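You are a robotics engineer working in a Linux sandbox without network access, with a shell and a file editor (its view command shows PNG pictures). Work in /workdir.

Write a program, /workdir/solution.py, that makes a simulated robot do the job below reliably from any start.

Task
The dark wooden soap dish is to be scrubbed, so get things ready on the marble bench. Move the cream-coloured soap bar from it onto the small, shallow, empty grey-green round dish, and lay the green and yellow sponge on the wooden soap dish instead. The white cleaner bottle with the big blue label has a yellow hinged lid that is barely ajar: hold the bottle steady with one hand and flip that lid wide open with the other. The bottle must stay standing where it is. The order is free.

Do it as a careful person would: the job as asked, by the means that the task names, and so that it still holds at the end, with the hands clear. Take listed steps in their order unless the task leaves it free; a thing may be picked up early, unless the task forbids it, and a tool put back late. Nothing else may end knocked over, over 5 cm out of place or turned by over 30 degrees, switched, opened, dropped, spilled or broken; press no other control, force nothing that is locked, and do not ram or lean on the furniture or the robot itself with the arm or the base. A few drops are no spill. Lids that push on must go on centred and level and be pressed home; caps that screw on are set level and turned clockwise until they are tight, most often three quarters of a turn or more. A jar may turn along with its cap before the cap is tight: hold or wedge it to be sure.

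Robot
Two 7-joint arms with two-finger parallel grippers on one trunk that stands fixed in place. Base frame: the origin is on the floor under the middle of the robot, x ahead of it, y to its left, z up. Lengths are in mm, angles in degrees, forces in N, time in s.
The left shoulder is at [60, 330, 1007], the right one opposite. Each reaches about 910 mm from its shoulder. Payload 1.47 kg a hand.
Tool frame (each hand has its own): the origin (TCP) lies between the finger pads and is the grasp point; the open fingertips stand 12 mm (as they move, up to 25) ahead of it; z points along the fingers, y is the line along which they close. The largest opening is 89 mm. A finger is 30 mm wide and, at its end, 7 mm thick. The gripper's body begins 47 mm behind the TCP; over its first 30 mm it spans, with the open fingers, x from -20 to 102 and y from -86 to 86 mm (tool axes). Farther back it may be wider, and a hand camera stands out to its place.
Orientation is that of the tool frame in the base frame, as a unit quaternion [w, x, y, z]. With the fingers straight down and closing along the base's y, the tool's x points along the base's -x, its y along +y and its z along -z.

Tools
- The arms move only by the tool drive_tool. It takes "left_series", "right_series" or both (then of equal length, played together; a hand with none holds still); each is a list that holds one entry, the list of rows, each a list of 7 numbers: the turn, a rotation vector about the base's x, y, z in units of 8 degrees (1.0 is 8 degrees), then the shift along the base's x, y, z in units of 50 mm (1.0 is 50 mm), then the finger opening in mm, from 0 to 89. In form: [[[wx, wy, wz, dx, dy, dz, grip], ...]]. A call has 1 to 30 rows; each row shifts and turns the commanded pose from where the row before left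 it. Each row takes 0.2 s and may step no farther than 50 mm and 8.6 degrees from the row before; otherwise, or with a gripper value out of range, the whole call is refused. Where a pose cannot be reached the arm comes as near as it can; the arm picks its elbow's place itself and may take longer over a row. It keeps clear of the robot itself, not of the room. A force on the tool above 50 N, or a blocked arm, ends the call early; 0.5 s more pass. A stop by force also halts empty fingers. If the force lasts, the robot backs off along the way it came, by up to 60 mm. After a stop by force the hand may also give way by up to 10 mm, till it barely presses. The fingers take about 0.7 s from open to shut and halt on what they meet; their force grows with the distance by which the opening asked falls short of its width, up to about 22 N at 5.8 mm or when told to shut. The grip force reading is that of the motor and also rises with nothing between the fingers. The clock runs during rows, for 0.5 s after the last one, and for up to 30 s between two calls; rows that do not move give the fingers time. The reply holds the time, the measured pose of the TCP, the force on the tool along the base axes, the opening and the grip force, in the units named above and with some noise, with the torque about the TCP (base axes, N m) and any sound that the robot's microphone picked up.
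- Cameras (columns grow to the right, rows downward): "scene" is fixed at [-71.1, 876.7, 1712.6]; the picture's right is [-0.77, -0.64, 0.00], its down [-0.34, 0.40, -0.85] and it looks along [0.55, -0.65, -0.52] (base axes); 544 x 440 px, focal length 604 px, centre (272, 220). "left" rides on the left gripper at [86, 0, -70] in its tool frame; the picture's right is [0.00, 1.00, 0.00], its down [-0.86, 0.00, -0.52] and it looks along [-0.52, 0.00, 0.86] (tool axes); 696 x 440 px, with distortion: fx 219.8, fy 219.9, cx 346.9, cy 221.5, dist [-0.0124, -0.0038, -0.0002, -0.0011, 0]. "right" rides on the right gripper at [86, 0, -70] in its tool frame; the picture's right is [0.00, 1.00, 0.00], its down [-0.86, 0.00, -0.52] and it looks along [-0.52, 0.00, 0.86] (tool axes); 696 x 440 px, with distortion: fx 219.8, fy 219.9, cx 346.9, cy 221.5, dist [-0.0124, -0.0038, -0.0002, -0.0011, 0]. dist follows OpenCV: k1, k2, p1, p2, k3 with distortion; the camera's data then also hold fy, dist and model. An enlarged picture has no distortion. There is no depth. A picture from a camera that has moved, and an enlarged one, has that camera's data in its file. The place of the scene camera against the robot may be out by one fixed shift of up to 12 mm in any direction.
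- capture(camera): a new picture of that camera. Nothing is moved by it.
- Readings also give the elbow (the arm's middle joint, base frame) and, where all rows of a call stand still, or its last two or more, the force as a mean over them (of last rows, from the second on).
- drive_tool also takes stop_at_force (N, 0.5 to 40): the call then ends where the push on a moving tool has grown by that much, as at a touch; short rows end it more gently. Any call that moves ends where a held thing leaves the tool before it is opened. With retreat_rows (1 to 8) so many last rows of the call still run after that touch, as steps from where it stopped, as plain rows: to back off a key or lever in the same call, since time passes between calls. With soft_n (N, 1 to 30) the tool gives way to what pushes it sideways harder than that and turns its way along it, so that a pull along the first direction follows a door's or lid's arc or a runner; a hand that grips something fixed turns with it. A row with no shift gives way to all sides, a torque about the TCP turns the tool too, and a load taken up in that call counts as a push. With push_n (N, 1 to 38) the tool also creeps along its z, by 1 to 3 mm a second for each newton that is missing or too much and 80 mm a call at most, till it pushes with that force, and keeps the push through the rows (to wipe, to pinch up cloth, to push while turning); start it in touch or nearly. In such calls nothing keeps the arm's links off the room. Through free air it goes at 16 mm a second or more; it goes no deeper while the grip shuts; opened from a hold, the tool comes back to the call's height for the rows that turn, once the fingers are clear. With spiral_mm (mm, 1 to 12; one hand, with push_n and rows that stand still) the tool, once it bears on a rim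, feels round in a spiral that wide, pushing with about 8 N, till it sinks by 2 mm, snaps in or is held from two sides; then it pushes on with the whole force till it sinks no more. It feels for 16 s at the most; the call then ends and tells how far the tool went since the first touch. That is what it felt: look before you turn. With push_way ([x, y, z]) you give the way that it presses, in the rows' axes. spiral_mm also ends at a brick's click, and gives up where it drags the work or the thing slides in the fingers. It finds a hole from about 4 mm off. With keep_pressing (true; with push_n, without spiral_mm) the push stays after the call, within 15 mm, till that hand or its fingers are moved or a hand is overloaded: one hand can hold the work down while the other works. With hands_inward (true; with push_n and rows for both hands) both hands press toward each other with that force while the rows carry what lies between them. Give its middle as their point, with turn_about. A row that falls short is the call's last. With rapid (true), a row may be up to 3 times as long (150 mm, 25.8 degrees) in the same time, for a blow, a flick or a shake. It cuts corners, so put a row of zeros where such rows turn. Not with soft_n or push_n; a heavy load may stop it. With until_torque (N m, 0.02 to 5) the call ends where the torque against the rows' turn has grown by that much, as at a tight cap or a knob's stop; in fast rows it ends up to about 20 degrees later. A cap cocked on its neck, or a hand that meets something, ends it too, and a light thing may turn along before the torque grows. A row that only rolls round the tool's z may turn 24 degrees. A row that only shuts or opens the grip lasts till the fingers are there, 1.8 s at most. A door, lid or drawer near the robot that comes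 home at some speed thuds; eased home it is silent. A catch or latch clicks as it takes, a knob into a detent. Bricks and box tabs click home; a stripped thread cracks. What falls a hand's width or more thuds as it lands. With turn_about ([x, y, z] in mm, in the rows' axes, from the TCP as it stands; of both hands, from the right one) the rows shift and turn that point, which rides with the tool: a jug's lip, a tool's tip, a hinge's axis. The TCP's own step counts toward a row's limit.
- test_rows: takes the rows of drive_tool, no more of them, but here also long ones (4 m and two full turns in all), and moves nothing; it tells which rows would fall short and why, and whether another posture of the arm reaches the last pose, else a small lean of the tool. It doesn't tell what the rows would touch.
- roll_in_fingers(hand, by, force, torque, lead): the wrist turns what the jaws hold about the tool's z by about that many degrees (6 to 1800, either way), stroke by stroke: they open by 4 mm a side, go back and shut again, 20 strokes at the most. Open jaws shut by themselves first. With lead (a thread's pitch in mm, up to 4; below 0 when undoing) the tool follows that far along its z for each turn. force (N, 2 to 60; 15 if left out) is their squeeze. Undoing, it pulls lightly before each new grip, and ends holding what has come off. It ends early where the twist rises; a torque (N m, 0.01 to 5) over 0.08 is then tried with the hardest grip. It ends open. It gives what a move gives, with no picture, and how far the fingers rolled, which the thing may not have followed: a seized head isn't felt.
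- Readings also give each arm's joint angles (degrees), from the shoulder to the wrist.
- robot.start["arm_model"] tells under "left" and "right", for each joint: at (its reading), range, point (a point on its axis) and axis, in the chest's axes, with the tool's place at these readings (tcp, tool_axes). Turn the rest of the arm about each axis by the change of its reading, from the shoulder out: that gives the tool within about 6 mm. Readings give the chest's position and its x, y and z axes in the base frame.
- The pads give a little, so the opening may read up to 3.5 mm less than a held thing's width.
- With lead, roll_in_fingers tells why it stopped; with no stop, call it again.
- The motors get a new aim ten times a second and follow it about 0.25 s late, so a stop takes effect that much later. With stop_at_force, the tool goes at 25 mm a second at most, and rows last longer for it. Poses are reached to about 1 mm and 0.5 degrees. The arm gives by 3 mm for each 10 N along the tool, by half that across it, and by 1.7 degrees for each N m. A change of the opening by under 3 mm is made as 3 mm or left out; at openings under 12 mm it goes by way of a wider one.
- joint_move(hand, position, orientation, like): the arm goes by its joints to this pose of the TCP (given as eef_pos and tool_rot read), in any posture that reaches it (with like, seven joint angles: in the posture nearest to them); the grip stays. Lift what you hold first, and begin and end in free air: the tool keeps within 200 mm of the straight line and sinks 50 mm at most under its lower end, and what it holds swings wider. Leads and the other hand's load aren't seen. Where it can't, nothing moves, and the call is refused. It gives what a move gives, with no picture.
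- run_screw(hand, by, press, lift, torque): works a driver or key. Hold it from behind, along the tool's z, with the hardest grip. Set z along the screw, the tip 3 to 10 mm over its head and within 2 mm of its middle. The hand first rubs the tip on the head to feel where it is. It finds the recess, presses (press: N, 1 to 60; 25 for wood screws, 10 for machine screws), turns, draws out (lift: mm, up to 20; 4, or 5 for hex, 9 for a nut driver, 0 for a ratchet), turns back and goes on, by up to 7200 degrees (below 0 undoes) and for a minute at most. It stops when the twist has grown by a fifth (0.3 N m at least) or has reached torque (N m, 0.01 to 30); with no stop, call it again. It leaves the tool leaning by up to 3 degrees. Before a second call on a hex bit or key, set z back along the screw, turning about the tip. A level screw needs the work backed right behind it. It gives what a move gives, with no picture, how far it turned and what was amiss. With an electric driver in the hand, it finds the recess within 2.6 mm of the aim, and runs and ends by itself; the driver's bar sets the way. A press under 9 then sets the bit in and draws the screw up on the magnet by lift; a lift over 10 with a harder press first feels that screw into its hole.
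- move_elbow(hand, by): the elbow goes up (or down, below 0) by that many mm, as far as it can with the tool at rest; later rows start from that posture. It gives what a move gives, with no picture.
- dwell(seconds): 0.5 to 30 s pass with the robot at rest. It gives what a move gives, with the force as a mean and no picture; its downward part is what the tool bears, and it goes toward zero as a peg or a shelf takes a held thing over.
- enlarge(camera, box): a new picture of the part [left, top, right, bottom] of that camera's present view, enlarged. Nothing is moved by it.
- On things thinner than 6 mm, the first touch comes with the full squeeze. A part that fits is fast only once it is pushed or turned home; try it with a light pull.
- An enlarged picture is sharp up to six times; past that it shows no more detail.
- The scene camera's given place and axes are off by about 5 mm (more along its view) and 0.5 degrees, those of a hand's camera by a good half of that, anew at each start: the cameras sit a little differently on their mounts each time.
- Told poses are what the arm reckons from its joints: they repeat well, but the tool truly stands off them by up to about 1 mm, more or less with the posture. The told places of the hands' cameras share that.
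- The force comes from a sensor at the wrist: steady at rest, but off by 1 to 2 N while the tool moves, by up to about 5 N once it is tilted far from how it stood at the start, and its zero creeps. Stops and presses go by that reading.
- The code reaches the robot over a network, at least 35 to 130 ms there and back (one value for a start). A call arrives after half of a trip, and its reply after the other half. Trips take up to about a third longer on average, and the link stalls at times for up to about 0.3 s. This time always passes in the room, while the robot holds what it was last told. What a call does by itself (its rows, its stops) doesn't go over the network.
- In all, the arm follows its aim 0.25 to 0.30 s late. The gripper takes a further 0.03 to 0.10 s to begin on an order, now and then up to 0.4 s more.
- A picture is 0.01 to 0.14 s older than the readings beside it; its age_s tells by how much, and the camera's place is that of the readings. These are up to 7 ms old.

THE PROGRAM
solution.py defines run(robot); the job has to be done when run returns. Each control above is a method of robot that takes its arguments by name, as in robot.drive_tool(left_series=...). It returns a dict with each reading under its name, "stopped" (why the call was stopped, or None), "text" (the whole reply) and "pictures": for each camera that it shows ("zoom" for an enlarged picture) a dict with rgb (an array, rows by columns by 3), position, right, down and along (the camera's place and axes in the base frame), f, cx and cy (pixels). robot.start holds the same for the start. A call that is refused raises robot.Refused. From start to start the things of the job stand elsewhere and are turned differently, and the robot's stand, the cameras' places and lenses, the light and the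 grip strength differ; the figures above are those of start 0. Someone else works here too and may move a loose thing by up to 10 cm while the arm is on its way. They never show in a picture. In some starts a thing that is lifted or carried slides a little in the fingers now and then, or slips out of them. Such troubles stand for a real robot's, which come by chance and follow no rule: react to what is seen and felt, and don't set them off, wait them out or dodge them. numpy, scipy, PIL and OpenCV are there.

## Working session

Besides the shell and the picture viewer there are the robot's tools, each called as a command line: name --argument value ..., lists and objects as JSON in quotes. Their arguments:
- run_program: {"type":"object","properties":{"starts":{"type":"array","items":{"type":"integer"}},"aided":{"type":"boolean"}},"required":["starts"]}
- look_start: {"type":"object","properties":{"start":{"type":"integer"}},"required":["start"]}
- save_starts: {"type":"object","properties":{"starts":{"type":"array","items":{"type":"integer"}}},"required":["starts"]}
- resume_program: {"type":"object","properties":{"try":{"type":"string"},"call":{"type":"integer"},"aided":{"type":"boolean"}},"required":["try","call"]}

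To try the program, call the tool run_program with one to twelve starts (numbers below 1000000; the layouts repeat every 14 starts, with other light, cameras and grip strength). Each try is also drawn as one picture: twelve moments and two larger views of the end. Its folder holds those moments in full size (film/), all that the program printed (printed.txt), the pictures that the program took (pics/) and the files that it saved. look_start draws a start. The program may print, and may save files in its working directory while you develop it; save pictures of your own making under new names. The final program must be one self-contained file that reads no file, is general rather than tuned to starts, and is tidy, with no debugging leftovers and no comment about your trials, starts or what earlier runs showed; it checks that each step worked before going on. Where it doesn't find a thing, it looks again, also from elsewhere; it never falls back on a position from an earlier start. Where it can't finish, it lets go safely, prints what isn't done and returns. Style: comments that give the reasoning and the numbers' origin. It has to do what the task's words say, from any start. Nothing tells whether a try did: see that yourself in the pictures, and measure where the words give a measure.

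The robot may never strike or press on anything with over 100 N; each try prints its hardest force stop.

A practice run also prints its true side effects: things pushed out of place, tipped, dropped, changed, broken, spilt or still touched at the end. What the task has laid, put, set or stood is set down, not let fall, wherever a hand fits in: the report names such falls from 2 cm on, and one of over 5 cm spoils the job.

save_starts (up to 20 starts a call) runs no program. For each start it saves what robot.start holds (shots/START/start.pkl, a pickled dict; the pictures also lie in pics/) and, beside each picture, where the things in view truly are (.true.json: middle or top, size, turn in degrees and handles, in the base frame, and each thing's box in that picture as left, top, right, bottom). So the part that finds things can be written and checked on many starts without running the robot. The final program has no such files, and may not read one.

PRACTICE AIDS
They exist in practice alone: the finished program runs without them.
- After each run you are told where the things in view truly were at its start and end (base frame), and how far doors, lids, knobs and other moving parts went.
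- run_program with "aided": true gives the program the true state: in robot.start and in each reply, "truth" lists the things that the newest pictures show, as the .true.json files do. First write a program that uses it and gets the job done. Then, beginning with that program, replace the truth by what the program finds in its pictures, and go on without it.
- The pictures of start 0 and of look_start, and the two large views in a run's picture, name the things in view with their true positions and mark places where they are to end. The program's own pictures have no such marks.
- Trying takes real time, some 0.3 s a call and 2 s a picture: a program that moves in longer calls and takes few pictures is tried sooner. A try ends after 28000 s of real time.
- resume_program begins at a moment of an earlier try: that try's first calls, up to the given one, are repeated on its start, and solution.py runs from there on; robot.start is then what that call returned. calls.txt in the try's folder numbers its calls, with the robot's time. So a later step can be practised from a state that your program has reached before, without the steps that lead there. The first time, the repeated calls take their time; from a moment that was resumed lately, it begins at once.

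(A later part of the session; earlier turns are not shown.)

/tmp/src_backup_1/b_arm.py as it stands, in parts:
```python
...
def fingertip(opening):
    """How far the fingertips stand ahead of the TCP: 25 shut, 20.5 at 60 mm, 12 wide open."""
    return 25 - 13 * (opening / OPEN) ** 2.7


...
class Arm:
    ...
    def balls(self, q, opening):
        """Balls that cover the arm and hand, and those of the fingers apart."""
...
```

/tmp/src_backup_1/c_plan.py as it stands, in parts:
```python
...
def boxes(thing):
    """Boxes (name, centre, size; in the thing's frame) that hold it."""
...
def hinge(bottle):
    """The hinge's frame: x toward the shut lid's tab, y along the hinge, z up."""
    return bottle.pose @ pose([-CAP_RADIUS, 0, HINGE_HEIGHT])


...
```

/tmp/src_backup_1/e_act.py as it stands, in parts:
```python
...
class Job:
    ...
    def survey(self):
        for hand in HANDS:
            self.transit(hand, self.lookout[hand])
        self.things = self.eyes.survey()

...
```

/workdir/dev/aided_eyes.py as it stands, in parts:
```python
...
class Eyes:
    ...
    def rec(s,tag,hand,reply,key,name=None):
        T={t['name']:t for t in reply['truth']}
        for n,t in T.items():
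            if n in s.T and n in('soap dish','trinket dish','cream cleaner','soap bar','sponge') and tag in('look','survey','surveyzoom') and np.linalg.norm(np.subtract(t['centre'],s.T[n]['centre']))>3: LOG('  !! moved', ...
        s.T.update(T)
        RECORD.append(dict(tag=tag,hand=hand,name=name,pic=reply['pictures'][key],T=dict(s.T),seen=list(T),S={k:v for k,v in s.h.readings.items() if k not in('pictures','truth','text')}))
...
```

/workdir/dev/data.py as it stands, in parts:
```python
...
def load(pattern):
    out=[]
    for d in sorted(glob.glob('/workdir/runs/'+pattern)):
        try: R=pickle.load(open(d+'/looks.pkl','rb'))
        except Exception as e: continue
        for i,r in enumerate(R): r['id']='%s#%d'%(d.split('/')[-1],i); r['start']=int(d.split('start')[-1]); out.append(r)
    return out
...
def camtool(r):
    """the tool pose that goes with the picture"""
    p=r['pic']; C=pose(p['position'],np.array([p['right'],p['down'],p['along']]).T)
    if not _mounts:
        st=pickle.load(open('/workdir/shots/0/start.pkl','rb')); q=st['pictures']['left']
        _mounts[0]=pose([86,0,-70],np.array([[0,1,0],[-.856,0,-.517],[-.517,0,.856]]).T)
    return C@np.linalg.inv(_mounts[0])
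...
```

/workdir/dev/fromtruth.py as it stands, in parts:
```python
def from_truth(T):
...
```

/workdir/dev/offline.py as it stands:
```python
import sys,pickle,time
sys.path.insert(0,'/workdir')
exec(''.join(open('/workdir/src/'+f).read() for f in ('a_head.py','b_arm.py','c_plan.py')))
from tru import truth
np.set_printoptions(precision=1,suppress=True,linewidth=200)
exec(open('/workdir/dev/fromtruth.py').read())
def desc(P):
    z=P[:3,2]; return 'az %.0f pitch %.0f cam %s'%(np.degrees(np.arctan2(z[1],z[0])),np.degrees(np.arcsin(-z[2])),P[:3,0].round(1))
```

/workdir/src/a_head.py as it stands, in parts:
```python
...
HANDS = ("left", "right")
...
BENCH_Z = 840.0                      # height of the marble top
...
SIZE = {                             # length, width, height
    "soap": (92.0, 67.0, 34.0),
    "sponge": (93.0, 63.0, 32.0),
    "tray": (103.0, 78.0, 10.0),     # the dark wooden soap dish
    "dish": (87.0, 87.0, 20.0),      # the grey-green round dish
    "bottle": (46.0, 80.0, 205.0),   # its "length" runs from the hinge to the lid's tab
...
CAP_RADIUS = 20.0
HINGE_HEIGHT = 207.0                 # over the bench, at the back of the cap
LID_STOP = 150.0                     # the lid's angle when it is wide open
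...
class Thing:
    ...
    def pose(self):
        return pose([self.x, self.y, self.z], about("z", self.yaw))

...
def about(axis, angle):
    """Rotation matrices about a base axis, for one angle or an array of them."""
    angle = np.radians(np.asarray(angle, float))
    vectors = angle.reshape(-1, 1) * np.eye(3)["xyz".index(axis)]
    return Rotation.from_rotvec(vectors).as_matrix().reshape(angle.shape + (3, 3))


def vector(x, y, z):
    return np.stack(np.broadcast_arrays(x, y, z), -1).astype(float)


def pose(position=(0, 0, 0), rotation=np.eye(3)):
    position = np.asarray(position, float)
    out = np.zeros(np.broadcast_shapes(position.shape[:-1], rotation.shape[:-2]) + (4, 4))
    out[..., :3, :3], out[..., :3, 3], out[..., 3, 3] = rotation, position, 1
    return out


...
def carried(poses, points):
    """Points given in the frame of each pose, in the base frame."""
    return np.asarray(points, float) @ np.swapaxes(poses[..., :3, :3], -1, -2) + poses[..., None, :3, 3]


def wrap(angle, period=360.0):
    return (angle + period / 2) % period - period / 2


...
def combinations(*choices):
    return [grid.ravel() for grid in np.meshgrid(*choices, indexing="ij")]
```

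View /tmp/m.png

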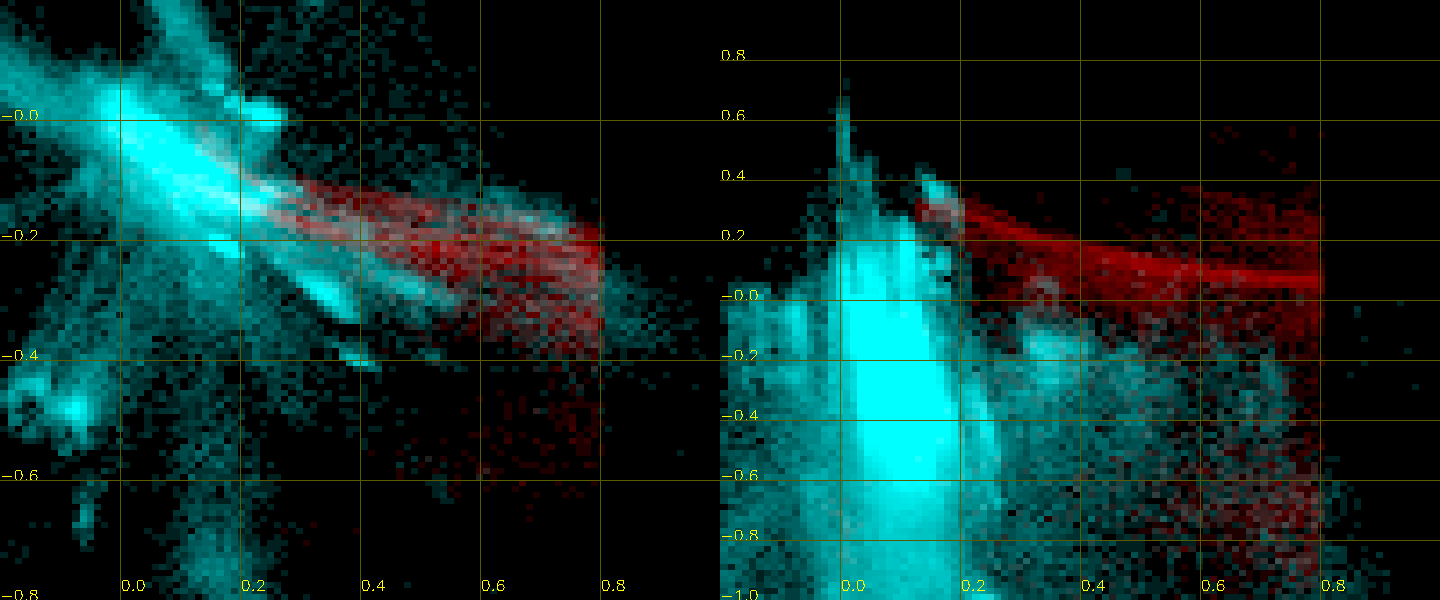

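```bash
cd /workdir && cat > src/d_see.py <<'E'
# ---------------------------------------------------------------- seeing

# A hand's camera on its tool, from the robot's description.
MOUNT = pose([86, 0, -70], np.array([[0, 1, 0], [-0.856, 0, -0.517], [-0.517, 0, 0.856]]).T)


def circle(count):
    angle = np.arange(count) * 2 * np.pi / count
    return np.stack([np.cos(angle), np.sin(angle)], -1)


def mean_seen(values, axis):
    """The mean over what is in sight (not NaN); 0 where nothing is."""
    return np.nansum(values, axis) / np.maximum(np.isfinite(values).sum(axis), 1)


def climb(score, best, step, levels):
    """Pattern search: the best of a grid of five values a parameter, then of one half as wide."""
    grid = np.array(combinations(*len(step) * [(0, -1, 1, -2, 2)])).T * step
    for level in range(levels):
        trials = best + grid / 2 ** level
        best = trials[score(trials, step[0] / 2 ** level).argmax()]
    return best


class View:
    """A picture of a hand's camera, which truly stands off its told place by shift (its own axes).

    Colours are kept as logarithms, so that their differences are the same under any exposure
    and colour cast, and as three tints: brightness, green over red and green over blue.
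    """

    def __init__(self, picture, shift):
        rgb, self.f = picture["rgb"], picture["f"]
        self.centre = np.array([picture["cx"], picture["cy"]]) - 0.5
        if picture.get("dist") is not None:
            lens = np.array([[self.f, 0, self.centre[0]], [0, picture["fy"], self.centre[1]], [0, 0, 1]])
            rgb = cv2.undistort(rgb, lens, np.array(picture["dist"]))
        self.axes = np.array([picture[axis] for axis in ("right", "down", "along")])
        self.origin = picture["position"] + shift @ self.axes
        colour = np.log(cv2.GaussianBlur(rgb.astype(np.float32), (0, 0), 0.8) + 8)
        self.tints = colour @ np.float32([[1 / 3, 1 / 3, 1 / 3], [-1, 1, 0], [0, 1, -1]]).T

    def depth(self, points):
        return (points - self.origin) @ self.axes[2]

    def project(self, points):
        local = (points - self.origin) @ self.axes.T
        return self.centre + self.f * local[..., :2] / np.maximum(local[..., 2:], 1)

    def sample(self, image, points):
        """The image's values at points (two or more axes of them); NaN outside the picture."""
        pixels = self.project(points).astype(np.float32).reshape(-1, points.shape[-2], 2)
        values = cv2.remap(image, pixels, None, cv2.INTER_LINEAR, borderValue=(np.nan,) * 3)
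        return values.reshape(points.shape[:-1] + image.shape[2:])

    def rise(self, image, edges, outward, band):
        """How much higher the image is just inside the edges than just outside them."""
        band = max(band, 1.2 * self.depth(edges.reshape(-1, 3)[0]) / self.f)
        return self.sample(image, edges - band * outward) - self.sample(image, edges + band * outward)

    def without(self, things=(), balls=()):
        """This view with the pixels that the things and balls take up blanked out (NaN)."""
        corners = np.array(combinations(*3 * [(-0.5, 0.5)])).T
        shapes = [carried(thing.pose, centre + corners * np.add(size, 6))
                  for thing in things for _, centre, size in boxes(thing)]
        for ball in balls:
            ray = ball[:3] - self.origin
            side = np.cross(ray, self.axes[2] + 0.01)
            across = np.array([side, np.cross(ray, side)])
            across /= np.linalg.norm(across, axis=1, keepdims=True)
            shapes.append(ball[:3] + 1.1 * ball[3] * circle(12) @ across)
        view = copy(self)
        view.tints = self.tints.copy()
        for points in shapes:
            pixels = self.project(points[self.depth(points) > 10]).astype(np.int32)
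            if len(pixels):
                cv2.fillConvexPoly(view.tints, cv2.convexHull(pixels), (np.nan,) * 3)
        return view


def camera_shift(view, opening):
    """How far a hand's camera is off its told place, from its fingers before the light marble.

    Also returns the share of the fingers' outline that stood out.
    """
    tool = pose(view.origin, view.axes.T) @ np.linalg.inv(MOUNT)
    tip, pad, along = fingertip(opening), opening / 2, np.linspace(0, 1, 12)[:, None]
    edges, outward = [], []
    for side in (-1, 1):
        # The plate's edges that make its outline: ends, and the outward direction.
        for start, end, out in (((15.5, pad + 6.5, tip - 2), (15.5, pad + 6.5, tip - 10), (0, 1, 0)),
                                ((15.5, pad + 2, tip), (15.5, pad + 5.5, tip), (0.8, 0, 0.6)),
                                ((11, pad, tip), (-11, pad, tip), (0, -1, 0)),
                                ((-15.5, pad, tip - 5), (-15.5, pad, tip - 26), (0, -1, 0))):
            edges.append((start + along * np.subtract(end, start)) * [1, side, 1])
            outward.append(np.tile(np.multiply(out, [1, side, 1]), (12, 1)))
    edges, outward = carried(tool, np.concatenate(edges)), np.concatenate(outward) @ tool[:3, :3].T
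    darkness = -view.tints[..., 0]

    def score(shifts, band):
        rise = view.rise(darkness, edges - (shifts @ view.axes)[:, None], outward, band)
        return np.nan_to_num(np.tanh(1.5 * np.maximum(rise, 0))).mean(1)

    shift = climb(score, np.zeros(3), [2.5, 2.5, 2.5], 5)
    # The plates' rounded edges bias this by a constant, measured on things at known places.
    return shift + [0, 0.5, -2.4], score(shift[None], 1)[0]


class Bench:
    """The bench top as a grid: its front edge, its views against the marble, and its clutter."""
    CELL = 4.0
    LEVELS = np.arange(4, 240, 8)    # heights at which clutter is looked for

    def __init__(self, views):
        # The front edge is where the dark floor gives way to the light marble.
        x, y = np.arange(400.0, 700, 2), np.arange(-300.0, 301, 10)
        bright = np.hstack([view.sample(view.tints, vector(x[:, None], y, BENCH_Z))[..., 0] for view in views])
        self.front = x[ndimage.gaussian_filter1d(np.nanmedian(bright, 1), 4, order=1).argmax()]
        self.x, self.y = np.meshgrid(self.front + np.arange(12, 520, self.CELL),
                                     np.arange(-640, 640, self.CELL), indexing="ij")
        self.views = [self.against_marble(view) for view in views]
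        self.distances = None

    def against_marble(self, view):
        """Light and lens shade the marble smoothly: fit a quadric to it, shunning what lies on it."""
        def terms(pixels):
            u, v = np.moveaxis((pixels - view.centre) / view.f, -1, 0)
            return np.stack([np.ones_like(u), u, v, u * u, u * v, v * v], -1)

        points = vector(self.x, self.y, BENCH_Z)[:106:2, ::2]    # the back is too crowded
        tints = view.sample(view.tints, points)
        seen = np.isfinite(tints[..., 0])
        basis, tints = terms(view.project(points[seen])), tints[seen]
        marble = np.median(tints, 0)
        for spread in (0.3, 0.2, 0.1, 0.1, 0.07, 0.07):
            weight = 1 / (1 + (((tints - marble) * [1, 3, 3] / spread) ** 2).sum(1, keepdims=True))
            fit = np.linalg.lstsq(weight * basis, weight * tints, rcond=None)[0]
            marble = basis @ fit
        view = copy(view)
        pixels = np.moveaxis(np.indices(view.tints.shape[:2])[::-1], 0, -1)
        view.tints = (view.tints - terms(pixels) @ fit).astype(np.float32)
        return view

    def patches(self, images, z, size):
        """The three patches at height z where the images (one a view) are highest: x, y and mean."""
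        layers = [view.sample(image, vector(self.x, self.y, z)) for view, image in zip(self.views, images)]
        mean = ndimage.uniform_filter(mean_seen(layers, 0), int(size / self.CELL) | 1)
        for _ in range(3):
            best = np.unravel_index(mean.argmax(), mean.shape)
            yield self.x[best], self.y[best], mean[best]
            mean[np.hypot(self.x - self.x[best], self.y - self.y[best]) < 60] = 0

    def map_clutter(self, things):
        """Clutter may stand wherever no camera sees marble, from the bench top up."""
        points = vector(self.x, self.y, BENCH_Z + self.LEVELS[:, None, None])[:, ::2, ::2]
        votes = []
        for view in self.views:
            bright, green_red, green_blue = np.moveaxis(view.without(things).tints, -1, 0)
            # The limits let the marble's veins and most shadows pass.
            foreign = np.maximum(bright / 0.15, -bright / 0.45) ** 2 + (green_red / 0.09) ** 2 + (green_blue / 0.12) ** 2
            foreign = cv2.morphologyEx(np.float32(foreign > 1), cv2.MORPH_CLOSE, np.ones((7, 7)))
            votes.append(view.sample(np.where(np.isnan(bright), bright, foreign), points))
        # One camera alone cannot tell a height, and may be seeing a shadow: count that as low.
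        taken = np.where(self.LEVELS[:, None, None] < 16, mean_seen(votes, 0), np.mean(votes, 0)) > 0.7
        self.distances = ndimage.distance_transform_edt(~np.logical_and.accumulate(taken), 8)

    def gap(self, balls):
        """The least distance from the balls to the clutter, whose map has cells of 8 mm."""
        cells = (balls[..., [2, 0, 1]] - [BENCH_Z + self.LEVELS[0], self.x[0, 0], self.y[0, 0]]) / 8
        inside = np.clip(cells, 0, np.subtract(self.distances.shape, 1))
        distance = self.distances[tuple(np.moveaxis(np.round(inside).astype(int), -1, 0))]
        return (np.hypot(distance, 8 * np.linalg.norm(cells - inside, axis=-1)) - balls[..., 3]).min(-1)


@dataclass
class Look:
    """How a flat thing looks, as measured in pictures."""
    tints: tuple                     # of its top, against the marble's
    spread: tuple                    # by how much they may differ
    mix: tuple                       # the mix of tints in which its outline is a step of about 1
    corner: float                    # the radius of its corners
    shows: tuple                     # from and to which height it has this colour and outline


LOOKS = {
    "soap": Look((0.26, 0, 0.04), (0.12, 0.08, 0.07), (5, 0, 3), 4, (3, 32)),
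    "sponge": Look((-0.85, 0.5, 0.3), (0.4, 0.15, 0.15), (0, 4, 0), 8, (25, 32)),
    "tray": Look((-0.9, -0.07, -0.02), (0.3, 0.08, 0.08), (-2, 0, 0), 5, (1, 9)),
    "dish": Look((-0.23, 0.12, -0.02), (0.25, 0.05, 0.06), (0, 14, 0), 43.4, (8, 20)),
}


def outline(name):
    """Points round a flat thing and the outward directions at them."""
    half, corner = np.array(SIZE[name][:2]) / 2, LOOKS[name].corner
    ring = circle(96)
    ring = ring / np.abs(ring).max(1, keepdims=True) * half
    core = np.clip(ring, corner - half, half - corner)
    outward = (ring - core) / np.linalg.norm(ring - core, axis=1, keepdims=True)
    return vector(*(core + corner * outward).T, 0), vector(*outward.T, 0)


def outline_support(views, thing, trials, band):
    """Per trial (x, y, yaw) and stretch of the outline, how clear an edge lies there: up to 1.

    Half of it is for a step toward the thing's colour, half for a sharp step of any kind,
    which is what remains in a shadow. A mean along each stretch cancels the marble's veins.
    """
    look = LOOKS[thing.name]
    frames = pose(vector(trials[:, 0], trials[:, 1], thing.z), about("z", trials[:, 2]))
    points, outward = outline(thing.name)
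    points, outward = carried(frames, points), outward @ np.swapaxes(frames[:, :3, :3], 1, 2)
    out = []
    for view in views:
        # A side that faces the camera ends at its lower edge, the others at the upper one.
        facing = ((view.origin - points) * outward).sum(-1) > 0
        rise = view.rise(view.tints, points + vector(0, 0, np.where(facing, *look.shows)), outward, band)
        rise = rise.reshape(len(trials), -1, 4, 3).mean(2)
        step = np.tanh(np.maximum(rise @ look.mix, -0.3))
        out.append((step + np.tanh(((rise * [10, 15, 15]) ** 2).sum(-1))) / 2)
    return np.concatenate(out, 1)


def fit_flat(views, guess, reach):
    """The best outline within reach of the guess, its mean support, and how much of it is in sight."""
    def score(trials, band):
        # A hidden stretch counts as a fair one, or fits would shun whatever hides the thing.
        return np.nan_to_num(outline_support(views, guess, trials, band), nan=0.3).mean(1)

    turns = guess.name != "dish"
    shifts, yaws = np.arange(-reach, reach + 1, 6), np.arange(-90, 90, 10) if turns else [0]
    trials = [guess.x, guess.y, guess.yaw] + np.array(combinations(shifts, shifts, yaws)).T
    fits = np.array([climb(score, trial, [2, 2, 3 * turns], 3) for trial in trials[np.argsort(-score(trials, 4))[:6]]])
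    x, y, yaw = best = fits[score(fits, 1).argmax()]
    support = outline_support(views, guess, best[None], 1.5)[0]
    return replace(guess, x=x, y=y, yaw=yaw), mean_seen(support, 0), np.isfinite(support).mean() * len(views)


def find_flat(bench, name, heights, hiding):
    """The thing, lying at one of the heights, anywhere on the bench; None if it is not in sight."""
    look, views = LOOKS[name], [view.without(hiding) for view in bench.views]
    alike = [np.exp(-0.5 * (((view.tints - look.tints) / look.spread) ** 2).sum(-1), dtype=np.float32) for view in views]
    # The things score 0.7 or more, and their look-alikes on the bench 0.5 or less.
    best, least = None, 0.6
    for x, y, colour in bench.patches(alike, np.mean(heights) + SIZE[name][2], 44):
        for z in heights if colour > 0.15 else ():
            thing, support, sight = fit_flat(views, Thing(name, x, y, z, 0.0), 18)
            score = support - 0.3 * (1 - colour) - 0.5 * max(0.9 - sight, 0)
            DEBUG("   cand", thing, round(support, 2), round(colour, 2), round(sight, 2), round(score, 2))
            if score > least:
                best, least = thing, score
    return best


def yellowness(view):
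    """1 where the picture has the cap's yellow, 0 elsewhere, NaN where it is blanked out."""
    bright, green_red, green_blue = np.moveaxis(view.tints, -1, 0)
    yellow = (green_blue > 0.65) & (green_red > -0.75) & (green_red < 0)
    if yellow.any():
        # Glare leaves the lid as pale as wood, but with more red in it than the cap has elsewhere.
        red = bright + (green_blue - 2 * green_red) / 3
        red -= np.median(red[yellow])
        yellow |= (green_blue > 0.22) & (green_red < -0.05) & (red > np.maximum(0.45 - 1.1 * green_blue, -0.02))
        yellow |= ndimage.binary_fill_holes(yellow) & (red > 0)
    return np.where(np.isnan(bright), bright, yellow)


def cap_parts(bottle):
    """Corner points of the cap's collar, of the lid and of the lid's tab, as fitted to pictures."""
    def disc(x, radius, low, high):
        return np.concatenate([vector(*(circle(20) * radius + [x, 0]).T, z) for z in (low, high)])

    lid = hinge(bottle) @ pose(rotation=about("y", -bottle.lid))
    return (carried(bottle.pose, disc(0, 19, 191, 204.5)), carried(lid, disc(CAP_RADIUS, 18.5, -2, 7.5)),
            carried(lid, np.array(combinations((38, 42.5), (-6, 6), (1, 4))).T))


def label_support(view, bottle, yaws):
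    """For each yaw, how well the rims of the blue labels lie on steps from blue to white."""
    def on_body(face, y, z):         # the body's section is a superellipse
        return vector(face * 23 * (1 - np.abs(y / 40) ** 2.8) ** (1 / 2.8), y, z)

    edges, outward, normals, share = [], [], [], np.linspace(0.04, 0.96, 24)
    for face, half, low, high in ((1, 37.5, 21, 134), (-1, 34, 26, 117)):
        across, up = half * (2 * share - 1), low + (high - low) * share
        for y, z, dy, dz in ((half, up, 1, 0), (-half, up, -1, 0), (across, high, 0, 1), (across, low, 0, -1)):
            edges.append(on_body(face, y, z))
            outward.append(on_body(face, y + dy, z + dz) - edges[-1])
            normals.append(np.abs(edges[-1]) ** 1.8 * np.sign(edges[-1]) / [23 ** 2.8, 40 ** 2.8, np.inf])
    turns = about("z", yaws)
    outward, normals = ((v / np.linalg.norm(v, axis=1)[:, None]) @ np.swapaxes(turns, 1, 2)
                        for v in (np.concatenate(outward), np.concatenate(normals)))
    edges = carried(pose([bottle.x, bottle.y, bottle.z], turns), np.concatenate(edges))
    rise = sum(view.rise(view.tints @ np.float32([0, 1, -1]), edges, outward, band) for band in (1.5, 3))
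    facing = ((view.origin - edges) * normals).sum(-1) / np.linalg.norm(view.origin - edges, axis=-1)
    return np.nansum(np.tanh(1.5 * rise) * np.clip(facing / 0.2, 0, 1), 1)


class CapFit:
    """Fits the silhouette of the bottle's cap and lid to the yellow in the views."""

    def __init__(self, views, guess):
        self.windows = []
        top = np.array([guess.x, guess.y, BENCH_Z + HINGE_HEIGHT])
        for view in views:
            # A window of 170 px at 1 mm each; 1 for yellow, -1 for anything else, 0 for unknown.
            scale = view.depth(top) / view.f
            corner = view.project(top) * scale - 85
            image = np.nan_to_num(2 * yellowness(view) - 1)
            image = cv2.warpAffine(image, np.c_[np.eye(2) * scale, -corner], (170, 170))
            self.windows.append((view, scale, corner, image))

    def silhouettes(self, bottle):
        parts = cap_parts(bottle)
        for view, scale, corner, image in self.windows:
            mask = np.zeros(image.shape, np.uint8)
            for points in parts:
                pixels = np.round((view.project(points) * scale - corner) * 16).astype(np.int32)
                cv2.fillConvexPoly(mask, cv2.convexHull(pixels), 1, shift=4)
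            yield mask > 0, image

    def score(self, bottle):
        return sum(image[mask].sum() for mask, image in self.silhouettes(bottle))

    def refine(self, bottle, sizes, **steps):
        """Change x, y or one of the fields in steps at a time, for as long as the fit gains by it."""
        best = self.score(bottle)
        for size in sizes:
            before = None
            while best != before:
                before = best
                for field, step in {"x": 1, "y": 1, **steps}.items():
                    for sign in (-1, 1):
                        trial = replace(bottle, **{field: getattr(bottle, field) + sign * size * step})
                        if 0 <= trial.lid <= LID_STOP + 5 and (score := self.score(trial)) > best:
                            bottle, best = trial, score
        return bottle

    def overlap(self, bottle):
        """Intersection over union of the silhouette and the yellow next to it."""
        both = either = 0
        for mask, image in self.silhouettes(bottle):
            nearby = ndimage.binary_dilation(mask, iterations=15)
            both += (mask & (image > 0)).sum()
            either += (mask & (image < 0)).sum() + (nearby & (image > 0)).sum()
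        return both / max(either, 300)   # a sliver of under 300 mm2 proves little


def fit_bottle(views, guess):
    """The bottle whose cap is near the guess, at any yaw and lid angle; None if no cap fits there."""
    cap, fits = CapFit(views, guess), []
    for lid in (20.0, 85.0, LID_STOP):
        starts = [cap.refine(replace(guess, yaw=yaw, lid=lid), (8, 4, 2)) for yaw in np.arange(0.0, 360, 30)]
        fits += [cap.refine(start, (2, 1, 0.4), yaw=4, lid=3) for start in sorted(starts, key=cap.score)[-3:]]
    bottle = max(fits, key=cap.score)
    if bottle.lid < 60:
        # A lid that is nearly shut looks much the same from all sides; the labels tell the yaw
        # better. Each view is centred on the cap by itself, which cancels its camera's error.
        yaws = bottle.yaw + np.arange(-40.0, 41)
        support = sum(label_support(view, CapFit([view], bottle).refine(bottle, (1, 0.4)), yaws) for view in views)
        bottle = cap.refine(replace(bottle, yaw=yaws[ndimage.gaussian_filter1d(support, 2).argmax()]), (1, 0.4), lid=3)
    DEBUG("   bottle", bottle, round(cap.overlap(bottle), 2))
    return bottle if cap.overlap(bottle) > 0.6 else None


E
cat > /tmp/c.py <<'E'
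exec(open('dev/offline.py').read()); exec(open('dev/data.py').read()); exec(open('src/d_see.py').read())
DEBUG=lambda *a:None
D=load('01[245]_*'); cal=pickle.load(open('dev/cal.pkl','rb')); rng=np.random.default_rng(0)
Z=[r for r in D if r['tag']=='surveyzoom']; S=[]
for a,b in zip(Z[::2],Z[1::2]):
    T=from_truth(a['T']); t=T['bottle']
    if S and S[-1][2]==a['start'] and abs(S[-1][1].lid-t.lid)<5: continue
    S.append(([View(r['pic'],cal.get((r['start'],r['hand']),np.zeros(3))) for r in (a,b)],t,a['start'],T))
for s in range(7):
    d=pickle.load(open(f'runs/011_start{s}/survey.pkl','rb')); T=from_truth(d['T'])
    S.append(([View(d[h+'_bottle'],cal[s,h]) for h in HANDS],T['bottle'],s,T))
for V,t,s,T in S:
    t0=time.time(); back=about('z',t.yaw)[:2,0]*10*(1-np.cos(np.radians(t.lid)))*rng.uniform(0,1.3)
    f=fit_bottle(V,replace(t,x=t.x-back[0]+rng.uniform(-7,7),y=t.y-back[1]+rng.uniform(-7,7)))
    print(s,f and 'd %.1f %.1f yaw %.0f lid %.0f/%.0f iou %.2f'%(f.x-t.x,f.y-t.y,wrap(f.yaw-t.yaw),f.lid,t.lid,CapFit(V,f).overlap(f)),end=' | ')
print(time.time()-t0)
E
time python /tmp/c.py
```

```text
2 d 0.9 0.7 yaw 0 lid 20/20 iou 0.98 | 2 d 0.8 0.5 yaw 0 lid 148/150 iou 0.91 | 0 d -1.5 -1.1 yaw -1 lid 22/20 iou 0.93 | 0 d -1.2 -0.9 yaw 0 lid 151/150 iou 0.90 | 1 d -1.3 -1.1 yaw 1 lid 20/20 iou 0.91 | 10 d 0.8 -0.1 yaw 0 lid 22/20 iou 0.95 | 10 d 1.6 -0.3 yaw 0 lid 149/150 iou 0.92 | 11 d 0.3 -0.3 yaw 1 lid 19/20 iou 0.95 | 11 d -0.0 -1.2 yaw -0 lid 150/150 iou 0.95 | 12 d -1.0 1.4 yaw 1 lid 22/20 iou 0.89 | 12 d -0.4 1.8 yaw 0 lid 141/150 iou 0.88 | 13 d 0.2 0.8 yaw 0 lid 23/20 iou 0.94 | 13 d 0.0 0.6 yaw 1 lid 147/148 iou 0.91 | 3 d -1.6 0.3 yaw 0 lid 23/20 iou 0.91 | 3 d -1.9 1.2 yaw 2 lid 146/150 iou 0.94 | 4 d 0.3 -0.2 yaw 1 lid 19/20 iou 0.96 | 4 d 0.2 0.8 yaw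 -1 lid 145/148 iou 0.90 | 5 d -0.3 0.9 yaw 1 lid 20/20 iou 0.96 | 5 d -0.6 0.8 yaw 1 lid 150/150 iou 0.95 | 6 d -1.2 -0.6 yaw 2 lid 17/20 iou 0.94 | 6 d -1.5 -0.7 yaw 0 lid 152/150 iou 0.85 | 7 d 1.6 2.6 yaw 0 lid 17/20 iou 0.94 | 7 d 1.3 3.2 yaw 0 lid 152/150 iou 0.91 | 8 d -0.7 1.0 yaw 1 lid 24/20 iou 0.93 | 8 d -0.1 1.5 yaw 1 lid 142/150 iou 0.92 | 9 d 3.3 -0.4 yaw -1 lid 19/20 iou 0.93 | 9 d 3.3 0.3 yaw -1 lid 147/150 iou 0.92 | 0 d -0.9 -1.3 yaw -2 lid 20/20 iou 0.92 | 1 d -0.6 -1.0 yaw 0 lid 22/20 iou 0.92 | 2 d 0.7 0.8 yaw 1 lid 20/20 iou 0.97 | 3 d -1.5 0.7 yaw -1 lid 22/20 iou 0.81 | 4 d -0.2 -0.9 yaw 1 lid 22/20 iou 0.94 | 5 d -0.5 1.1 yaw 0 lid 20/20 iou 0.96 | 6 d -1.0 -0.7 yaw 1 lid 16/20 iou 0.94 | 0.5512845516204834
real	0m20.448s
user	0m19.587s
sys	0m0.715s
```

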